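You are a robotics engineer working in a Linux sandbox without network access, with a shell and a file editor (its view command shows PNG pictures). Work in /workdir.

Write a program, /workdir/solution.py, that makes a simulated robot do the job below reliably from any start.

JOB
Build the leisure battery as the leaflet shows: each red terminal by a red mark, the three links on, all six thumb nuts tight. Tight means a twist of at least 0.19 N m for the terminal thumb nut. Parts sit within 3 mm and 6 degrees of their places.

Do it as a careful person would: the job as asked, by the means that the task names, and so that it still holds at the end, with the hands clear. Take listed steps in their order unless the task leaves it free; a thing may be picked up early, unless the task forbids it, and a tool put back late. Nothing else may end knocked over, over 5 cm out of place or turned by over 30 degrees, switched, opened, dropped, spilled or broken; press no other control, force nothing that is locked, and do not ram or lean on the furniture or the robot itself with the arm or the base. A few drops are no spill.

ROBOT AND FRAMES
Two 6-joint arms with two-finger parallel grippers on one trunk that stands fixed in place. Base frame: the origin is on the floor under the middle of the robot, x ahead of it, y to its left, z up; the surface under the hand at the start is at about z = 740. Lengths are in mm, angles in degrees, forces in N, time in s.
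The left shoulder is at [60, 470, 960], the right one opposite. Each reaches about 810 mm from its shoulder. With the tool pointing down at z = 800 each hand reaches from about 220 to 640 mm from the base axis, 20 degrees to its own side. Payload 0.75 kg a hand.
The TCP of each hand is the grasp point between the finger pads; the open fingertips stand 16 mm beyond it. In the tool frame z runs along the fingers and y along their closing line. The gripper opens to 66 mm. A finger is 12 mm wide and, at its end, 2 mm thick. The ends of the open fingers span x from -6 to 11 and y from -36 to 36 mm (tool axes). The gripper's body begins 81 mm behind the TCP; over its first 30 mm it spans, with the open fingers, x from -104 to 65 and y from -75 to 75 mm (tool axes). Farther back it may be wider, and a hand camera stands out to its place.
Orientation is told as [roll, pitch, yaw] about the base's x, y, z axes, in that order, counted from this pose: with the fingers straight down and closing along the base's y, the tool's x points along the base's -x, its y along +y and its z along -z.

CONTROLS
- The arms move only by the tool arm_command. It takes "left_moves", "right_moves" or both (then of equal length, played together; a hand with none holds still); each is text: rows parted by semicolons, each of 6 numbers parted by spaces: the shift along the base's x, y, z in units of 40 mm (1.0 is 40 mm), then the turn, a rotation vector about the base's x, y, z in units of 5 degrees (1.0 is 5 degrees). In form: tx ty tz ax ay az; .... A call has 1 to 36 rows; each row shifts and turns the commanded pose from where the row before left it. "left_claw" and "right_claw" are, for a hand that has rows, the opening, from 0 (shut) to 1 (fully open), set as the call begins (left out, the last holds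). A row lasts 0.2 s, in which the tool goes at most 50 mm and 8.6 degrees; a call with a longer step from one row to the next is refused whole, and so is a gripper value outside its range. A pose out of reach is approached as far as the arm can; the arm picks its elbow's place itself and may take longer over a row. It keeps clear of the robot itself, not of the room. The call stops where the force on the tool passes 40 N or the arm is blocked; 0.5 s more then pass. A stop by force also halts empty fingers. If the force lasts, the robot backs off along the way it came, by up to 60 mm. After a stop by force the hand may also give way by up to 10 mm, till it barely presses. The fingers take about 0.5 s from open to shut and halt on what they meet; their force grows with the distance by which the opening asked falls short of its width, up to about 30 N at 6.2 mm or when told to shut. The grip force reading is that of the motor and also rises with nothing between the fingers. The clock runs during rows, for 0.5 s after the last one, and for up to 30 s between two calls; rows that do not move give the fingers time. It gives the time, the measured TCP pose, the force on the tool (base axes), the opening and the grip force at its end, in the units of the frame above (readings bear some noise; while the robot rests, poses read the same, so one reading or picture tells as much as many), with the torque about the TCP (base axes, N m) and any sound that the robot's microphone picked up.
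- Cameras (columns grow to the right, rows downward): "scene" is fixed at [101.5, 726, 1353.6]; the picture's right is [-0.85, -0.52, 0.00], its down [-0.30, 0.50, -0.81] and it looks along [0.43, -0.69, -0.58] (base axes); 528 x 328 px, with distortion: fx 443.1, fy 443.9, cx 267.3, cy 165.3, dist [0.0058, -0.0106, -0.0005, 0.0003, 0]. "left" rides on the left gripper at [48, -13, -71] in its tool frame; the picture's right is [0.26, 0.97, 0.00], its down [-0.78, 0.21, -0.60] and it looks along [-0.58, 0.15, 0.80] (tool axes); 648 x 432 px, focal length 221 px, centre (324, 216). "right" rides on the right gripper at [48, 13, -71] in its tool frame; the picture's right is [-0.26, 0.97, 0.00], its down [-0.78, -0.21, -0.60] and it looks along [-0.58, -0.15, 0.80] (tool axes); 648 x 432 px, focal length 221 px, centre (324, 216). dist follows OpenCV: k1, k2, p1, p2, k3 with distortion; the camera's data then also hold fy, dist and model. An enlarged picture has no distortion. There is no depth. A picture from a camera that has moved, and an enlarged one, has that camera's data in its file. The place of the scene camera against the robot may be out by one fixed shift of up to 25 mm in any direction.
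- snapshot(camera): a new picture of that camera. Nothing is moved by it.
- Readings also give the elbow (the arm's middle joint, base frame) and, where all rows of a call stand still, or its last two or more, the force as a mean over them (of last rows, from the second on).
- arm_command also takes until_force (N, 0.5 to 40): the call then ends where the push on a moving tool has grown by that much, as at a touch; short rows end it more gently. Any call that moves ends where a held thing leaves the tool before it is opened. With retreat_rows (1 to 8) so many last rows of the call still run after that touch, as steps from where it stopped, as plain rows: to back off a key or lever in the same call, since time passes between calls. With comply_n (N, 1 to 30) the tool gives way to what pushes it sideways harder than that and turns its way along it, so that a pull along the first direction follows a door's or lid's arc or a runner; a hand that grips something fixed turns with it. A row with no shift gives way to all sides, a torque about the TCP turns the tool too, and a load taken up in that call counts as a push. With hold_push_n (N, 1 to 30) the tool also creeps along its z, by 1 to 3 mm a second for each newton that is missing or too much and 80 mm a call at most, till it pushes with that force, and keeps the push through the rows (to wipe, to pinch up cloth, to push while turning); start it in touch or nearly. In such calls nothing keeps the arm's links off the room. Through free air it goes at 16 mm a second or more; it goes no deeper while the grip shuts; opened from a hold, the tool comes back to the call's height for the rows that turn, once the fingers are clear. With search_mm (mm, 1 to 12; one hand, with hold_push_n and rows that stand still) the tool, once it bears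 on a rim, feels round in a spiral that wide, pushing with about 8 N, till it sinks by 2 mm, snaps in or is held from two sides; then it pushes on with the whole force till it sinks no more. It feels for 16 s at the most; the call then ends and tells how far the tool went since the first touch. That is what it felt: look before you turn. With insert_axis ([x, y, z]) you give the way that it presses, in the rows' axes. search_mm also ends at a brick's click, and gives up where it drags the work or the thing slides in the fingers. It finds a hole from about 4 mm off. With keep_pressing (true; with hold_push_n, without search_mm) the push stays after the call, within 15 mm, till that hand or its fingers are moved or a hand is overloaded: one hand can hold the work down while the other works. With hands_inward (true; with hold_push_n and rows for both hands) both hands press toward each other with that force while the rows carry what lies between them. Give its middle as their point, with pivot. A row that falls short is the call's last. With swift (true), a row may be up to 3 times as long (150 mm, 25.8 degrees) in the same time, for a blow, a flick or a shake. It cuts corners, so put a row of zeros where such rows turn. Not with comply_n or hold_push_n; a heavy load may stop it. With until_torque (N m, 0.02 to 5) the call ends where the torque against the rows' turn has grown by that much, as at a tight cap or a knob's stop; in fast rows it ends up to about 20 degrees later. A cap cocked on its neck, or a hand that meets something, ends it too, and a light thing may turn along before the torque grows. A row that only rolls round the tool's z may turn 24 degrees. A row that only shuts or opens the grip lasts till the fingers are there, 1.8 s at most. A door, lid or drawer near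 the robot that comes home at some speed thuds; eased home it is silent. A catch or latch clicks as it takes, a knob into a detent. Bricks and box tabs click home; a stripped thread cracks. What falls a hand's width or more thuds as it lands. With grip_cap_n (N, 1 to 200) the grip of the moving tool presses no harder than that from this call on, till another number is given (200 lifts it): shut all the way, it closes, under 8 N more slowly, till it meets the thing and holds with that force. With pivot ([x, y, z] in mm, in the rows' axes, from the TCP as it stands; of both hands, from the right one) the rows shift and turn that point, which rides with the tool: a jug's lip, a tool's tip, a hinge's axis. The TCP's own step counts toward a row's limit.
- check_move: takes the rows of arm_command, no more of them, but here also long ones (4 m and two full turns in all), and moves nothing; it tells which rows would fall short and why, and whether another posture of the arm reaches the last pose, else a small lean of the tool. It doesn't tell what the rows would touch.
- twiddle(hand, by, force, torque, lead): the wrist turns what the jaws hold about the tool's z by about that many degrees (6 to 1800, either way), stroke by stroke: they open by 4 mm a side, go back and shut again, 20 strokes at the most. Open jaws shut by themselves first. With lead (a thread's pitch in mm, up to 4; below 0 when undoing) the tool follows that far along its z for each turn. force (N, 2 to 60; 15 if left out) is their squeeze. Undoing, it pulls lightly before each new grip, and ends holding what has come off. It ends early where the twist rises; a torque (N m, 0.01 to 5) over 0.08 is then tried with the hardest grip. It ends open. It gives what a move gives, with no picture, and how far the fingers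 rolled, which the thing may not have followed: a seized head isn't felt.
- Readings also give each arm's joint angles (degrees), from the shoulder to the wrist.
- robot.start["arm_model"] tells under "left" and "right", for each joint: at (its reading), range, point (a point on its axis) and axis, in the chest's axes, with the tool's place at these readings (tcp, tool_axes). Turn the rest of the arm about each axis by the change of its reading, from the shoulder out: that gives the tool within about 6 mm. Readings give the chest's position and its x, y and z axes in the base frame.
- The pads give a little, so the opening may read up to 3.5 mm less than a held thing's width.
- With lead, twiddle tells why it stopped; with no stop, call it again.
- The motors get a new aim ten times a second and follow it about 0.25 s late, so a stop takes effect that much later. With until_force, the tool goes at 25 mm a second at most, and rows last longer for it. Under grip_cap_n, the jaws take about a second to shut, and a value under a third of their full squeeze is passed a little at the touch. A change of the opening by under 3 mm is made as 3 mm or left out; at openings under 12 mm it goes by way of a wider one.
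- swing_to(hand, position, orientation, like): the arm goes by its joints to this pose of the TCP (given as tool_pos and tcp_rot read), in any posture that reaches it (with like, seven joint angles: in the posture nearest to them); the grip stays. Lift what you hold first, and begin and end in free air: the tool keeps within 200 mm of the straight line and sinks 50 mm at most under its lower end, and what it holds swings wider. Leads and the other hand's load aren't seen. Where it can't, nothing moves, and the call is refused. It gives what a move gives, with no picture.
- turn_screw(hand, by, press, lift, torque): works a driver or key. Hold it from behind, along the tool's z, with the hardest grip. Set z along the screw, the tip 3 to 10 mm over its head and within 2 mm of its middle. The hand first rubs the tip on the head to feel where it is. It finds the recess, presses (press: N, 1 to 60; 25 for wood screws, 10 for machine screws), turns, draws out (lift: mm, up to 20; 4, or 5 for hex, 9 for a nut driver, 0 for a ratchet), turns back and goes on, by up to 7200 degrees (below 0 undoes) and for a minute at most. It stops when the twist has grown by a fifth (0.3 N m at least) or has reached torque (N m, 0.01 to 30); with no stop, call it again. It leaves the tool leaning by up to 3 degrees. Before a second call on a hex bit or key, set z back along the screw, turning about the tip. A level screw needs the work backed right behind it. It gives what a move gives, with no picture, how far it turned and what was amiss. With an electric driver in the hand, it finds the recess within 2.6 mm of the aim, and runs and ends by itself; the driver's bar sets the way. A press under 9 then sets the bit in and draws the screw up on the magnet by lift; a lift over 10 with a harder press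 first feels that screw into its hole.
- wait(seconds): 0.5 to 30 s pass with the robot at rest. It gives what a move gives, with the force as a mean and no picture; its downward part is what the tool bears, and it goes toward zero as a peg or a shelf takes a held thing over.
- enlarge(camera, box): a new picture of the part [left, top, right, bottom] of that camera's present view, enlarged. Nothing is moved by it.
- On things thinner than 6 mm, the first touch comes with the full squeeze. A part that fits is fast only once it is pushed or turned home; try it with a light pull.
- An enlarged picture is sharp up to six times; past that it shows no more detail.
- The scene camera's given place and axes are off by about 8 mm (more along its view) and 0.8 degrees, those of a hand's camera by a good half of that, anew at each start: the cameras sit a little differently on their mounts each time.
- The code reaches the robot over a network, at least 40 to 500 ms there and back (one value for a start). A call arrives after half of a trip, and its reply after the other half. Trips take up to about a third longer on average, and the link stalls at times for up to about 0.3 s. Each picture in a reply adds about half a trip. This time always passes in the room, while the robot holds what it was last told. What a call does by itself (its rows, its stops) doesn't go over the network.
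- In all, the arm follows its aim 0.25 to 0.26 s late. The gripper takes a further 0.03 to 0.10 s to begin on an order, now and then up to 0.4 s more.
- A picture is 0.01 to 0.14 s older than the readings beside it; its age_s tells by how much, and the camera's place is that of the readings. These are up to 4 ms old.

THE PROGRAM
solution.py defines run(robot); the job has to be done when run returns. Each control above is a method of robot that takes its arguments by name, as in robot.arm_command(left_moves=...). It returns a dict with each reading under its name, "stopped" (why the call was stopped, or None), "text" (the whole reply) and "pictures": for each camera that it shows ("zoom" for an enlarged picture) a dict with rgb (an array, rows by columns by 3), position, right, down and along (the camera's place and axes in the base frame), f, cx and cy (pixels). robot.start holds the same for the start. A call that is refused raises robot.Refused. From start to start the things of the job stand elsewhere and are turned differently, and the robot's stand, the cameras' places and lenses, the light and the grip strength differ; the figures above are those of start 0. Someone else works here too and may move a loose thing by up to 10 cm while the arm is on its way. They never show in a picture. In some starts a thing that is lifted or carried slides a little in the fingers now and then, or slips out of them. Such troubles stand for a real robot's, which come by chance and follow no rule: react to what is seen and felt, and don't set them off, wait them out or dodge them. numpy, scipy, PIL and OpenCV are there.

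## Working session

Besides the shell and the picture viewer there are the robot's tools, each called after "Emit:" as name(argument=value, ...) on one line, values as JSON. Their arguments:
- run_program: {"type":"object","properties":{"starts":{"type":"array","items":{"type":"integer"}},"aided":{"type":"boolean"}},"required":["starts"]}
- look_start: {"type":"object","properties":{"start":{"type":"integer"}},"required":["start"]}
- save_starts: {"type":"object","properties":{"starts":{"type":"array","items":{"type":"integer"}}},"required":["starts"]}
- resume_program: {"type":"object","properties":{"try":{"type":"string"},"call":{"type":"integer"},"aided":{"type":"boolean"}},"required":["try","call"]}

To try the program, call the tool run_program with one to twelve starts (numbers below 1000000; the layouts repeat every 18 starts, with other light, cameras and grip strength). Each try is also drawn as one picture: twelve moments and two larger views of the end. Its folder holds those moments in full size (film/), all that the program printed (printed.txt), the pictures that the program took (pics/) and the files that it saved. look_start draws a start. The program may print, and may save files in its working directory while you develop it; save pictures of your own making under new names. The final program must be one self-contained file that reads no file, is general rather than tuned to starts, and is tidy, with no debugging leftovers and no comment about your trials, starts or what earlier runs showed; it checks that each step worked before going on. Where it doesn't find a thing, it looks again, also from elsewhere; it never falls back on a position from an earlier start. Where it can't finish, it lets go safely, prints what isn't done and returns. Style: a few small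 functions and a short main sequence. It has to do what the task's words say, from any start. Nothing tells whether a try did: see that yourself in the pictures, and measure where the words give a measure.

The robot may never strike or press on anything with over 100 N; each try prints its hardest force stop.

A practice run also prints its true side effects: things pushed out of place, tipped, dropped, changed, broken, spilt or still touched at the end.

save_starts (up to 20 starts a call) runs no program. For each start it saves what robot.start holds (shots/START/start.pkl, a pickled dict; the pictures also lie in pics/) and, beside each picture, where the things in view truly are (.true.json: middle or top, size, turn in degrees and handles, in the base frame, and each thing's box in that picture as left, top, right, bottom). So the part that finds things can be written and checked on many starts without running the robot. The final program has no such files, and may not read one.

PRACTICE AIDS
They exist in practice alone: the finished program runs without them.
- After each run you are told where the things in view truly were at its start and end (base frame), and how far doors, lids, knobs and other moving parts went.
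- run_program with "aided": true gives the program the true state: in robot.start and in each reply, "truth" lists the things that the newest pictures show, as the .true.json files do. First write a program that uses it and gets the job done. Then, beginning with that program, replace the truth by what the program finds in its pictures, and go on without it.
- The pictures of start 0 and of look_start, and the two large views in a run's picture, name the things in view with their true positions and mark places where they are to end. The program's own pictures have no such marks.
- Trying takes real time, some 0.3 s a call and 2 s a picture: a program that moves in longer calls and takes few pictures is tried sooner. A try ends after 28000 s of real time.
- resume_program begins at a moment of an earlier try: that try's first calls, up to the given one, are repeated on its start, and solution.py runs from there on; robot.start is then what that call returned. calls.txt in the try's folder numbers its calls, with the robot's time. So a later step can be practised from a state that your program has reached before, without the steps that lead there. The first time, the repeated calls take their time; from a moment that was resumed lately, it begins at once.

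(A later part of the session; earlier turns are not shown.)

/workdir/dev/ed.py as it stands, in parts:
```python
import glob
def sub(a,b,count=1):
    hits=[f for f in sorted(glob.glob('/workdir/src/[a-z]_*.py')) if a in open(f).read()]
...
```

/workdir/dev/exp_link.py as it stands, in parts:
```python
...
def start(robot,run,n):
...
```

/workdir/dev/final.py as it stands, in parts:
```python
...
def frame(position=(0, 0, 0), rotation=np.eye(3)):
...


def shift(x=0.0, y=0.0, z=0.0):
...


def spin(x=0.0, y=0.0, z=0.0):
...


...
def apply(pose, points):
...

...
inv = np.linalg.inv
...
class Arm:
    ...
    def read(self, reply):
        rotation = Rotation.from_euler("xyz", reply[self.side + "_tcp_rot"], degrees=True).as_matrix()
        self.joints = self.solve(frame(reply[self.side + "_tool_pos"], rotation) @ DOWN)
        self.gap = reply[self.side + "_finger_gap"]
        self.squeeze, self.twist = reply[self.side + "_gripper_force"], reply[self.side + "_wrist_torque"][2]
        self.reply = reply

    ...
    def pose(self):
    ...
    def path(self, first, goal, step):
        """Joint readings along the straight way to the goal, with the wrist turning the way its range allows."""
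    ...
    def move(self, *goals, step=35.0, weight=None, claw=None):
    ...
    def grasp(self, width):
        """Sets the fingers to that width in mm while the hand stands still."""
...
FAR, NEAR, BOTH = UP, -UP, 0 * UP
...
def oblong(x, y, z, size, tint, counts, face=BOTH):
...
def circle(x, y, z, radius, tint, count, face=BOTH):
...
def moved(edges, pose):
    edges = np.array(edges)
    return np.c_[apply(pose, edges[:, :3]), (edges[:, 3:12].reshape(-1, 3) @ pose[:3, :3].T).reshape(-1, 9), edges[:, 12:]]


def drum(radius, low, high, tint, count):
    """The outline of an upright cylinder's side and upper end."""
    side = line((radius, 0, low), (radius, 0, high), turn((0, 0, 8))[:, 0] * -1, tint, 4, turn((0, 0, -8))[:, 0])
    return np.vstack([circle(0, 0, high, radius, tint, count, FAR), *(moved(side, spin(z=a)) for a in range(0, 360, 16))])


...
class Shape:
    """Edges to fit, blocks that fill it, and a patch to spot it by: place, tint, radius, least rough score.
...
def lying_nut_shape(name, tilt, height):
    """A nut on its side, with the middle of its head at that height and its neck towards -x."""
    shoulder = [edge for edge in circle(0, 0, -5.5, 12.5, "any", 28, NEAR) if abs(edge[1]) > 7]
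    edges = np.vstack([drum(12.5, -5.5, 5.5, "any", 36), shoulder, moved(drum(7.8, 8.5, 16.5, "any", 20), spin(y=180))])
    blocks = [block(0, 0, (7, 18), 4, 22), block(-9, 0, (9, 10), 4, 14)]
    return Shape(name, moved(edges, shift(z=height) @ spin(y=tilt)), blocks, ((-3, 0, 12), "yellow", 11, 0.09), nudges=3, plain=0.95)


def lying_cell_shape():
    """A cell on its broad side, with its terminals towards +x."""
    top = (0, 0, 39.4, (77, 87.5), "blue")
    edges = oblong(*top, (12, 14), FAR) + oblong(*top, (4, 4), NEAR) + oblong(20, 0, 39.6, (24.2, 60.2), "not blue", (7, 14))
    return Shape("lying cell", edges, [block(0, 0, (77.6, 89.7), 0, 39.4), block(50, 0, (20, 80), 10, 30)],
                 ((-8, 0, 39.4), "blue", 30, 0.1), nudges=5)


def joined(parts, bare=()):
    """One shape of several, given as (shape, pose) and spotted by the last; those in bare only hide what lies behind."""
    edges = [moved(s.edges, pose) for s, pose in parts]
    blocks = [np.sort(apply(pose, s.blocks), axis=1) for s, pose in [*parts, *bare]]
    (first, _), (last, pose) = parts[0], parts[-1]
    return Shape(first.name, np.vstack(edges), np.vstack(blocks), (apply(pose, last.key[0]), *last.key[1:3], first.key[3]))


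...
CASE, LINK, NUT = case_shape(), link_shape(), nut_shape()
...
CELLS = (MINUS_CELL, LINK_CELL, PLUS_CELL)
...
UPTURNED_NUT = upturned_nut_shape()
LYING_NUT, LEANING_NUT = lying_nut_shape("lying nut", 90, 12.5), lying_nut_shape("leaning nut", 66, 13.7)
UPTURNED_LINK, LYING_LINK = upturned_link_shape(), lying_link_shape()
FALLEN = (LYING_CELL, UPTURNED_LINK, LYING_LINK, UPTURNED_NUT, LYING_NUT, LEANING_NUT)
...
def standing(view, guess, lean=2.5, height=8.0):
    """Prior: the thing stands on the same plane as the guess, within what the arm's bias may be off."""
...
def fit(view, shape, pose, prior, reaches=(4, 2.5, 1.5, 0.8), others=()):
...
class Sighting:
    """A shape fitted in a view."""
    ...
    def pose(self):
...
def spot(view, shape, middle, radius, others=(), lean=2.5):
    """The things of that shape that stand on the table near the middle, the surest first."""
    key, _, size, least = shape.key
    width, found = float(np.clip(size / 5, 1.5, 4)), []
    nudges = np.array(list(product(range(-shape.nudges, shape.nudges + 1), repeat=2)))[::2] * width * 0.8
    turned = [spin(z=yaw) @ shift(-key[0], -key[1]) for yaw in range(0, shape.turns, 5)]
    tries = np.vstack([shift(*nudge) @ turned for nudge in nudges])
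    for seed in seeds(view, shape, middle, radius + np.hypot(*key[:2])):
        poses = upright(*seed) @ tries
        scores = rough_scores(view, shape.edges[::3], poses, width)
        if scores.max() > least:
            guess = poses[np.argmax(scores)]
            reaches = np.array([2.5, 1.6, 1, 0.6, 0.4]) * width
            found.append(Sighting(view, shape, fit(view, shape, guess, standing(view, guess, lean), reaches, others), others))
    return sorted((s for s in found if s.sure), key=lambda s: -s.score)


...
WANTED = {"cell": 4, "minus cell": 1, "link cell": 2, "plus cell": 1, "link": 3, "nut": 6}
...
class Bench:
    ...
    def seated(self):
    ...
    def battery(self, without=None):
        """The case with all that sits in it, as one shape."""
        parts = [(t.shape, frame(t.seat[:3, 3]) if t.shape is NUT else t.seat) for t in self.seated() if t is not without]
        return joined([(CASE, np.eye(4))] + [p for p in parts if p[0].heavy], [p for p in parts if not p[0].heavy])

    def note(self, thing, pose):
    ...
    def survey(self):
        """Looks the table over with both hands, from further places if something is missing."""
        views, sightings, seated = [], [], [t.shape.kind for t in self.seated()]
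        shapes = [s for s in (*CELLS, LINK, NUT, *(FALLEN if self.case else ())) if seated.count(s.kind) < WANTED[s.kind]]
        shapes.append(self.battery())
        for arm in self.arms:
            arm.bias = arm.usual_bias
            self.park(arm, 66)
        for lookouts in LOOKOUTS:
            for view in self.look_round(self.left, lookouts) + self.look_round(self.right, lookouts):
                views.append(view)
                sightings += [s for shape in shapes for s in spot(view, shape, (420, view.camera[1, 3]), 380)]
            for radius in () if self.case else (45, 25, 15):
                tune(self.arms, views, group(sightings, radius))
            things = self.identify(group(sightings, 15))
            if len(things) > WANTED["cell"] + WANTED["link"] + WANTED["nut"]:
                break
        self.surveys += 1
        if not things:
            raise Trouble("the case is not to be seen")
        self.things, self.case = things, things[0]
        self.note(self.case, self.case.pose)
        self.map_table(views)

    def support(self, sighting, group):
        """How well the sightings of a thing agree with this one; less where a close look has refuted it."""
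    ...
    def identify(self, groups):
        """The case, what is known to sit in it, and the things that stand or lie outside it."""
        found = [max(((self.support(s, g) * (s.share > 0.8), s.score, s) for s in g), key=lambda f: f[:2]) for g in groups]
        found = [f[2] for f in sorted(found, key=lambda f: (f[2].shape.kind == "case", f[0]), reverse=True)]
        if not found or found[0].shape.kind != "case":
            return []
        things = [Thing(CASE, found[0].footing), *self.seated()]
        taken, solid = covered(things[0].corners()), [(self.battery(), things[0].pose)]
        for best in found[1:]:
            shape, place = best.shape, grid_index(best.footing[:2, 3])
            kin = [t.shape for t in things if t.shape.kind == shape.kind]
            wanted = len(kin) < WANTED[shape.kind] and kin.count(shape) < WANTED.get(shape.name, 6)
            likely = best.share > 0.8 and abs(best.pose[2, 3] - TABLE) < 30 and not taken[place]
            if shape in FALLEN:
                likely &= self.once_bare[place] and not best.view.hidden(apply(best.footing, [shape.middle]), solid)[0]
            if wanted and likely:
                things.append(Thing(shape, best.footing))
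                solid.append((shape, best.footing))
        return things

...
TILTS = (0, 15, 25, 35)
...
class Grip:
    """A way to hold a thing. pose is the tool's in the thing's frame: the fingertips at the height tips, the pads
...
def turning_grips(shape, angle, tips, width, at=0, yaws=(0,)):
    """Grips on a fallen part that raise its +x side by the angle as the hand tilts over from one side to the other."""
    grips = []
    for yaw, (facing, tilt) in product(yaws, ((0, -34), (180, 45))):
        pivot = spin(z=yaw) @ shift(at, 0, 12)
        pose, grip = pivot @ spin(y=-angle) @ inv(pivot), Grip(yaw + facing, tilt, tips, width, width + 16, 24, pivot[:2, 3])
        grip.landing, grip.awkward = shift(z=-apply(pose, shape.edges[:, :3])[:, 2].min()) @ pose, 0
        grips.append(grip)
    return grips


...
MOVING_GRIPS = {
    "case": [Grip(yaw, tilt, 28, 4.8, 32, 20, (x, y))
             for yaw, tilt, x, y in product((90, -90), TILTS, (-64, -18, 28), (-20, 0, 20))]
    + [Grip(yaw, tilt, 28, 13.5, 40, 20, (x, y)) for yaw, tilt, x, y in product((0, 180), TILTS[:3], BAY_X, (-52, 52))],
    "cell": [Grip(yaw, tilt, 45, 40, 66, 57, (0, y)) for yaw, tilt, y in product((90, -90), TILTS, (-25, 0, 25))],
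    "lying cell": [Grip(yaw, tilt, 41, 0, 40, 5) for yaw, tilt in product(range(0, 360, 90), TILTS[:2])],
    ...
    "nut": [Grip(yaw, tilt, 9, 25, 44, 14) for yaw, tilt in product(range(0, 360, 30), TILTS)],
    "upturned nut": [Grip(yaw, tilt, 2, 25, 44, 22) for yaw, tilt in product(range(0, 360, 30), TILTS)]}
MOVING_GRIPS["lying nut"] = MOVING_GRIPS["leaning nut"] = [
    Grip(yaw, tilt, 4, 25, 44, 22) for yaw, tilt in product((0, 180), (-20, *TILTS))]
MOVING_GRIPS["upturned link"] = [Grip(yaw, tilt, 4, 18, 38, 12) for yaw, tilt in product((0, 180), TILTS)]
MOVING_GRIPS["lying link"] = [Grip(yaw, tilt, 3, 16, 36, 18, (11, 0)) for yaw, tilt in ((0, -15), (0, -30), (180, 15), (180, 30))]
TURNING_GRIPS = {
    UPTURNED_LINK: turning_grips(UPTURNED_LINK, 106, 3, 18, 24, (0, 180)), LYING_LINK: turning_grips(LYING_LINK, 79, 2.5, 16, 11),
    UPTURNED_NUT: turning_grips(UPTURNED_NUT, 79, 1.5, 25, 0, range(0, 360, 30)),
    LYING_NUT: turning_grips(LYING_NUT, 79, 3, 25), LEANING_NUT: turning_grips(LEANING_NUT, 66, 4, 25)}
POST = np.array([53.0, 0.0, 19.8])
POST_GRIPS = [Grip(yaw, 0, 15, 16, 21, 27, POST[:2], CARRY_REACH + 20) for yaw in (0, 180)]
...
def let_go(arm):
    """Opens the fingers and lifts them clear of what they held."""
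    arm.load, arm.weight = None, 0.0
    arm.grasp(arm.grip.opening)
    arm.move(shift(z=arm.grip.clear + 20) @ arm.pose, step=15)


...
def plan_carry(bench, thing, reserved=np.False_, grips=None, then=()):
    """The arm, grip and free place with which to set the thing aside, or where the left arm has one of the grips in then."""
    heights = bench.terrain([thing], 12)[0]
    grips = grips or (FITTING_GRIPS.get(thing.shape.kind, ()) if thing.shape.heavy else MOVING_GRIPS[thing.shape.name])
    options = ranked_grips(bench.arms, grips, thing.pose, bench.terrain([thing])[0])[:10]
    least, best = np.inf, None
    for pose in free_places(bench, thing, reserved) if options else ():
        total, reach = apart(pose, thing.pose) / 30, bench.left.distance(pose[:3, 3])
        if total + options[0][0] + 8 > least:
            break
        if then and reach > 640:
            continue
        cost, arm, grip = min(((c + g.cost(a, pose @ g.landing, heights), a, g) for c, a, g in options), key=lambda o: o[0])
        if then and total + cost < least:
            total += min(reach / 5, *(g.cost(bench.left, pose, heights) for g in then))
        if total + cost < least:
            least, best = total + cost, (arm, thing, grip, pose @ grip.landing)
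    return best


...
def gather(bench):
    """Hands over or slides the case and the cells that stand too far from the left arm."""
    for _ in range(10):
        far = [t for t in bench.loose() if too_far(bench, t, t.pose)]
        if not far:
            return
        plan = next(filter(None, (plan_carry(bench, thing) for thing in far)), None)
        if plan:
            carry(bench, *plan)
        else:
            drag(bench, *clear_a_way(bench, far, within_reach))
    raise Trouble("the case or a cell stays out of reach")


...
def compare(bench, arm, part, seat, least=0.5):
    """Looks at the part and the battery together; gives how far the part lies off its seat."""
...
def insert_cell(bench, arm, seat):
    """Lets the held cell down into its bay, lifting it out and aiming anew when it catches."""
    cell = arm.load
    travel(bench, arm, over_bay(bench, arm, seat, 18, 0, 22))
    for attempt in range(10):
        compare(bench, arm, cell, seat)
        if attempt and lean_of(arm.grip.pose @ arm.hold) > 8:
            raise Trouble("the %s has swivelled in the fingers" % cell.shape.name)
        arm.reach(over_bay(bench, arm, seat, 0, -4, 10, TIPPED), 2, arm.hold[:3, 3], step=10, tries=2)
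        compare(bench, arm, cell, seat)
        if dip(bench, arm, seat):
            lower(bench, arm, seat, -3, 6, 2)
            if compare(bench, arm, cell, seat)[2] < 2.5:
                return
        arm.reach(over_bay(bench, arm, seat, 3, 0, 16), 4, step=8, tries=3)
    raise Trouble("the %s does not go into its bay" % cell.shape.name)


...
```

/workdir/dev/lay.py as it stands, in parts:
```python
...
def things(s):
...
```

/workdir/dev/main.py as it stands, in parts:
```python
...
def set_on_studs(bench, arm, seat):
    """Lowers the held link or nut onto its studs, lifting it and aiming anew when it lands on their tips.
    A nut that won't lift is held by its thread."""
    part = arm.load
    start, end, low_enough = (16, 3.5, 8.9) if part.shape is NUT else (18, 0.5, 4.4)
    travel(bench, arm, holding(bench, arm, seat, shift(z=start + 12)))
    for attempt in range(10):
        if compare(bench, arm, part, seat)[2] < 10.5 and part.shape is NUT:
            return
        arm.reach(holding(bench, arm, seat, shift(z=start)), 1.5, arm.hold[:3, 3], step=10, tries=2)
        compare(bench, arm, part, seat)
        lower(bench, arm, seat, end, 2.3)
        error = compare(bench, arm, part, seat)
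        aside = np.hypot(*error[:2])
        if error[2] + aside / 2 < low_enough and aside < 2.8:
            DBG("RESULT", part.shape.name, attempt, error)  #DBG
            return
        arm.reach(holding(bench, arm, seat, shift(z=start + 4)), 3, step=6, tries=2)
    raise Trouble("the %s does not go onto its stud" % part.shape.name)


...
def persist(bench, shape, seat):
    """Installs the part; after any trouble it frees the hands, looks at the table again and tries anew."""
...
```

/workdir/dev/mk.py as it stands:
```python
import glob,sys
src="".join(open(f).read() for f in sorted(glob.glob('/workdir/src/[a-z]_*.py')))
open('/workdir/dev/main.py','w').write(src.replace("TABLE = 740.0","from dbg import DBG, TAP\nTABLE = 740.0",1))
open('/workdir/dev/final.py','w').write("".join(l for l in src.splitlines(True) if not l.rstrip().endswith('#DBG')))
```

```bash
cd /workdir; cat > tmp/e.py <<'EOF'
import sys; sys.path[:0]=['/workdir/dev']
from ed import *
sub("""        self.squeeze, self.twist = reply[self.side + "_gripper_force"], reply[self.side + "_wrist_torque"][2]
""","""        self.twist = reply[self.side + "_wrist_torque"][2]
        self.squeeze = reply[self.side + "_gripper_force"]  #DBG
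""")
sub("""    return np.c_[apply(pose, edges[:, :3]), (edges[:, 3:12].reshape(-1, 3) @ pose[:3, :3].T).reshape(-1, 9), edges[:, 12:]]
""","""    directions = edges[:, 3:12].reshape(-1, 3) @ pose[:3, :3].T
    return np.c_[apply(pose, edges[:, :3]), directions.reshape(-1, 9), edges[:, 12:]]
""")
sub("""    return np.vstack([circle(0, 0, high, radius, tint, count, FAR), *(moved(side, spin(z=a)) for a in range(0, 360, 16))])
""","""    sides = [moved(side, spin(z=angle)) for angle in range(0, 360, 16)]
    return np.vstack([circle(0, 0, high, radius, tint, count, FAR), *sides])
""")
sub("""    return Shape(name, moved(edges, shift(z=height) @ spin(y=tilt)), blocks, ((-3, 0, 12), "yellow", 11, 0.09), nudges=3, plain=0.95)
""","""    return Shape(name, moved(edges, shift(z=height) @ spin(y=tilt)), blocks,
                 ((-3, 0, 12), "yellow", 11, 0.09), nudges=3, plain=0.95)
""")
sub("""    edges = oblong(*top, (12, 14), FAR) + oblong(*top, (4, 4), NEAR) + oblong(20, 0, 39.6, (24.2, 60.2), "not blue", (7, 14))
""","""    edges = oblong(*top, (12, 14), FAR) + oblong(*top, (4, 4), NEAR)
    edges += oblong(20, 0, 39.6, (24.2, 60.2), "not blue", (7, 14))
""")
sub('''"""One shape of several, given as (shape, pose) and spotted by the last; those in bare only hide what lies behind."""''',
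    '''"""One shape of several, given as (shape, pose) and spotted by the last; those in bare only hide things."""''')
sub("""    return Shape(first.name, np.vstack(edges), np.vstack(blocks), (apply(pose, last.key[0]), *last.key[1:3], first.key[3]))
""","""    key = (apply(pose, last.key[0]), *last.key[1:3], first.key[3])
    return Shape(first.name, np.vstack(edges), np.vstack(blocks), key)
""")
sub("""            found.append(Sighting(view, shape, fit(view, shape, guess, standing(view, guess, lean), reaches, others), others))
""","""            pose = fit(view, shape, guess, standing(view, guess, lean), reaches, others)
            found.append(Sighting(view, shape, pose, others))
""")
sub("""        parts = [(t.shape, frame(t.seat[:3, 3]) if t.shape is NUT else t.seat) for t in self.seated() if t is not without]
""","""        parts = [(t.shape, frame(t.seat[:3, 3]) if t.shape is NUT else t.seat)
                 for t in self.seated() if t is not without]
""")
sub("""        shapes = [s for s in (*CELLS, LINK, NUT, *(FALLEN if self.case else ())) if seated.count(s.kind) < WANTED[s.kind]]
        shapes.append(self.battery())
""","""        shapes = (*CELLS, LINK, NUT, *(FALLEN if self.case else ()))
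        shapes = [s for s in shapes if seated.count(s.kind) < WANTED[s.kind]] + [self.battery()]
""")
sub("""        found = [max(((self.support(s, g) * (s.share > 0.8), s.score, s) for s in g), key=lambda f: f[:2]) for g in groups]
""","""        found = [max(((self.support(s, g) * (s.share > 0.8), s.score, s) for s in g), key=lambda f: f[:2])
                 for g in groups]
""")
sub("""        pose, grip = pivot @ spin(y=-angle) @ inv(pivot), Grip(yaw + facing, tilt, tips, width, width + 16, 24, pivot[:2, 3])
""","""        pose = pivot @ spin(y=-angle) @ inv(pivot)
        grip = Grip(yaw + facing, tilt, tips, width, width + 16, 24, pivot[:2, 3])
""")
sub("""    "upturned nut": [Grip(yaw, tilt, 2, 25, 44, 22) for yaw, tilt in product(range(0, 360, 30), TILTS)]}
MOVING_GRIPS["lying nut"] = MOVING_GRIPS["leaning nut"] = [
    Grip(yaw, tilt, 4, 25, 44, 22) for yaw, tilt in product((0, 180), (-20, *TILTS))]
MOVING_GRIPS["upturned link"] = [Grip(yaw, tilt, 4, 18, 38, 12) for yaw, tilt in product((0, 180), TILTS)]
MOVING_GRIPS["lying link"] = [Grip(yaw, tilt, 3, 16, 36, 18, (11, 0)) for yaw, tilt in ((0, -15), (0, -30), (180, 15), (180, 30))]
TURNING_GRIPS = {
    UPTURNED_LINK: turning_grips(UPTURNED_LINK, 106, 3, 18, 24, (0, 180)), LYING_LINK: turning_grips(LYING_LINK, 79, 2.5, 16, 11),
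    UPTURNED_NUT: turning_grips(UPTURNED_NUT, 79, 1.5, 25, 0, range(0, 360, 30)),
    LYING_NUT: turning_grips(LYING_NUT, 79, 3, 25), LEANING_NUT: turning_grips(LEANING_NUT, 66, 4, 25)}
""","""    "upturned link": [Grip(yaw, tilt, 4, 18, 38, 12) for yaw, tilt in product((0, 180), TILTS)],
    "lying link": [Grip(yaw, tilt, 3, 16, 36, 18, (11, 0)) for yaw, tilt in ((0, -15), (0, -30), (180, 15), (180, 30))],
    "upturned nut": [Grip(yaw, tilt, 2, 25, 44, 22) for yaw, tilt in product(range(0, 360, 30), TILTS)],
    "lying nut": [Grip(yaw, tilt, 4, 25, 44, 22) for yaw, tilt in product((0, 180), (-20, *TILTS))]}
MOVING_GRIPS["leaning nut"] = MOVING_GRIPS["lying nut"]
TURNING_GRIPS = {
    UPTURNED_LINK: turning_grips(UPTURNED_LINK, 106, 3, 18, 24, (0, 180)),
    LYING_LINK: turning_grips(LYING_LINK, 79, 2.5, 16, 11),
    UPTURNED_NUT: turning_grips(UPTURNED_NUT, 79, 1.5, 25, 0, range(0, 360, 30)),
    LYING_NUT: turning_grips(LYING_NUT, 79, 3, 25),
    LEANING_NUT: turning_grips(LEANING_NUT, 66, 4, 25)}
""")
sub('''"""The arm, grip and free place with which to set the thing aside, or where the left arm has one of the grips in then."""''',
    '''"""The arm, grip and free place to set the thing aside with; there the left arm is to have a grip of then."""''')
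sub("""        cost, arm, grip = min(((c + g.cost(a, pose @ g.landing, heights), a, g) for c, a, g in options), key=lambda o: o[0])
""","""        both_ends = [(c + g.cost(a, pose @ g.landing, heights), a, g) for c, a, g in options]
        cost, arm, grip = min(both_ends, key=lambda o: o[0])
""")
sub("""    for attempt in range(10):
        if compare(bench, arm, part, seat)[2] < 10.5""","""    for _ in range(10):
        if compare(bench, arm, part, seat)[2] < 10.5""")
sub("""DBG("RESULT", part.shape.name, attempt, error)""","""DBG("RESULT", part.shape.name, _, error)""")
EOF
python3 tmp/e.py; python3 dev/mk.py; awk 'length>120{print FILENAME":"FNR": "length": "$0}' dev/final.py; python3 -c "
import sys; sys.path[:0]=['dev']; import final, main; print('ok')"; grep -n "#" dev/final.py | grep -v -- "-----"; grep -n "DBG\|TAP\|truth\|open(" dev/final.py; cat solution.py
```

```text
ok
import sys; sys.path[:0]=['/workdir/dev']
from main import *
```

```bash
cd /workdir; cat > solution.py <<'EOF'
import sys; sys.path[:0]=['/workdir/dev']
from exp_link import *
def run(robot):
    B=start(robot,'048_start125',121)
    print(persist(B,*STEPS[3]))
EOF
sed -n 119,123p runs/048_start125/calls.txt | cut -c1-150; ls runs/048_start125 | head -20
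```

```text
119 182.4 s arm_command
120 183.9 s arm_command
121 184.1 s enlarge
122 187.7 s arm_command
123 188.8 s arm_command
calls.txt
dbg.txt
film
film.png
ov
pics
printed.txt
solution.py
tap.pkl
```

Emit:
resume_program(try="048_start125", call=121, aided=true)

```text
start 125: the program ran to its end; ended at 227 s after 30 calls; force stops 1, the hardest at 40 N; side effects: none; picture: runs/049_start125/film.png
truly, at the start (base frame, mm): cell case middle [345.0, 160.0, 764.0], turned -176.0 degrees; minus end cell middle [390.0, 469.0, 791.0], turned -139.0 degrees; link cell middle [488.0, 302.0, 789.0], turned -37.0 degrees; link cell middle [325.0, 293.0, 789.0], turned 150.0 degrees; plus end cell middle [522.0, 464.0, 791.0], turned 0.0 degrees; copper cell link middle [232.0, 20.0, 746.0], turned 78.0 degrees; copper cell link middle [316.0, 51.0, 746.0], turned 167.0 degrees; copper cell link middle [450.0, 38.0, 746.0], turned -75.0 degrees; terminal thumb nut middle [223.0, -65.0, 751.0], turned -41.0 degrees; terminal thumb nut middle [348.0, -122.0, 751.0], turned -161.0 degrees; terminal thumb nut middle [422.0, -191.0, 751.0], turned -57.0 degrees; terminal thumb nut middle [328.0, -54.0, 751.0], turned -96.0 degrees; terminal thumb nut middle [511.0, -124.0, 751.0], turned -163.0 degrees; terminal thumb nut middle [413.0, -38.0, 751.0], turned -167.0 degrees; battery leaflet middle [652.0, 108.0, 873.0], turned -90.0 degrees; large burner lid middle [330.0, -340.0, 747.0], turned -90.0 degrees
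truly, at the end (base frame, mm): cell case middle [344.0, 159.0, 764.0], turned -176.0 degrees; minus end cell middle [432.0, 165.0, 798.0], turned -176.0 degrees; link cell middle [340.0, 158.0, 796.0], turned -176.0 degrees; link cell middle [386.0, 162.0, 796.0], turned 4.0 degrees; plus end cell middle [294.0, 155.0, 798.0], turned 4.0 degrees; copper cell link middle [232.0, 20.0, 746.0], turned 78.0 degrees; copper cell link middle [316.0, 51.0, 746.0], turned 167.0 degrees; copper cell link middle [450.0, 38.0, 746.0], turned -75.0 degrees; terminal thumb nut middle [223.0, -65.0, 751.0], turned -41.0 degrees; terminal thumb nut middle [348.0, -122.0, 751.0], turned -161.0 degrees; terminal thumb nut middle [422.0, -191.0, 751.0], turned -57.0 degrees; terminal thumb nut middle [328.0, -54.0, 751.0], turned -96.0 degrees; terminal thumb nut middle [511.0, -124.0, 751.0], turned -163.0 degrees; terminal thumb nut middle [413.0, -38.0, 751.0], turned -167.0 degrees; small burner crown middle [316.0, -427.0, 750.0], turned -130.0 degrees; large burner lid middle [330.0, -340.0, 747.0], turned -90.0 degrees
True
```

```bash
cd /workdir; cut -c1-220 runs/049_start125/dbg.txt
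```

```text
0 fetch plus cell 4.57 [515.5 469.2]
2 reach left [-0.1  1.1  0.1] [-0.  -0.1  0.5] [ 0.   0.2 -0.3 -0.1  0.1  0.5]
3 locate plus cell 0.97 131 [ 4.5  3.1 -1. ] [-0.4 -0.1]
4 reach left [-1.6 -0.1 -0.5] [-0.2 -0.   0.1] [-0.2 -0.2  0.2 -0.  -0.2 -0.1]
5 locate plus cell 0.97 120 [ 0.2 -0.2  0. ] [-0.  0.]
6 reach left [-0.6 -0.1  0.7] [-0.   0.2  0.2] [-0.2  0.   0.1  0.3 -0.2 -0.1]
7 grasp plus cell 15.60 27.20 [-0.4 -0.2  1.3]
10 reach left [0.9 0.9 0.8] [ 0.1  0.2 -0.1] [ 0.2  0.1 -0.  -0.   0.1  0.2]
11 compare 0.93 86 0.89 371 err [-16.3   0.1  57.6] [-0.1  0.5 -0. ] case [-1.7  1.   1.4] hold [ 2.3 -0.7 99.4]
12 reach left [ 0.  -0.8 -1.2] [ 0.3 -0.4 -0.4] [ 0.2 -0.4  0.2 -0.4 -0.2 -0. ]
13 compare 0.92 89 0.89 368 err [-1.3  4.1 57.1] [ 5.7 -8.6  0.6] case [-0.7 -0.9 -0.5] hold [ 2.3 -1.  99.4]
14 reach left [-1.4 -1.6  0.4] [ 0. -0. -0.] [-0.3  0.1 -0.  -0.  -0.1 -0.3]
15 reach left [ 1.  -0.3  1.6] [0.  0.2 0.3] [ 0.   0.2  0.1  0.1 -0.   0.2]
15 high [-3.5 -6.1  2.5] [ 1.8 -4.7 -6.7]
16 slide [-4.3 -5.5 -3.9] [-0.5  1.9 -4.1]
17 slide [-5.9  1.1 -3.6] [-1.8  6.4 -6.9]
18 slide [-5.3  3.5 -5.1] [0.3 2.6 5. ]
19 again [-3.3  3.5 -6.4] [2.2 1.8 7.1]
20 slide [ 2.8  1.5 -9.4] [ 3.6 -0.1 -0.2]
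21 slide [  2.7   2.7 -21.9] [ 2.3  2.1 -2.4]
22 lower [ 2.3  2.4 10.6] [ 1.2 -0.5 -3.7]
23 lower [2.3 1.6 4. ] [ 0.6 -1.3 -3.8]
24 lower [-0.  -1.1 -0.9] [0.3 3.  5.7]
25 lower [-0.6 -1.  -1.1] [-4.6  6.6 19.4]
26 lower [-0.8  1.6 -3.1] [-5.6 10.3 22.6]
27 compare 0.91 86 0.90 203 err [ 0.4 -1.2 -0.5] [-0.7 -0.1 -0.1] case [-0.1  1.2 -0.4] hold [ 3.8 -1.3 97.3]
27 RESULT cell 0
28 STOP left [297.7 153.9 843.2] stopped in row 1 (left hand): the force on the tool passed its limit at 40 N (the readings
30 compare 0.96 112 0.95 261 err [ 0.8 -1.1 -0.6] [-0.7 -0.4 -0.1] case [0.2 0.1 0.2] hold [  8.2  -4.  139.5]
30 DONE plus cell 226.60
```

```bash
cd /workdir; cat > tmp/e.py <<'EOF'
import sys; sys.path[:0]=['/workdir/dev']
from ed import *
sub("""    arm.grasp(arm.grip.opening)
    arm.move(shift(z=arm.grip.clear + 20)""","""    if arm.grasp(arm.grip.opening):
        arm.grasp(arm.grip.opening)
    arm.move(shift(z=arm.grip.clear + 20)""")
EOF
python3 tmp/e.py; python3 dev/mk.py; cp dev/final.py solution.py; cp dev/final.py dev/final_v2.py; df -h /workdir | tail -1; du -sh runs
```

```text
/dev/vda        252G   12G   70G  15% /
9.8G	runs
```

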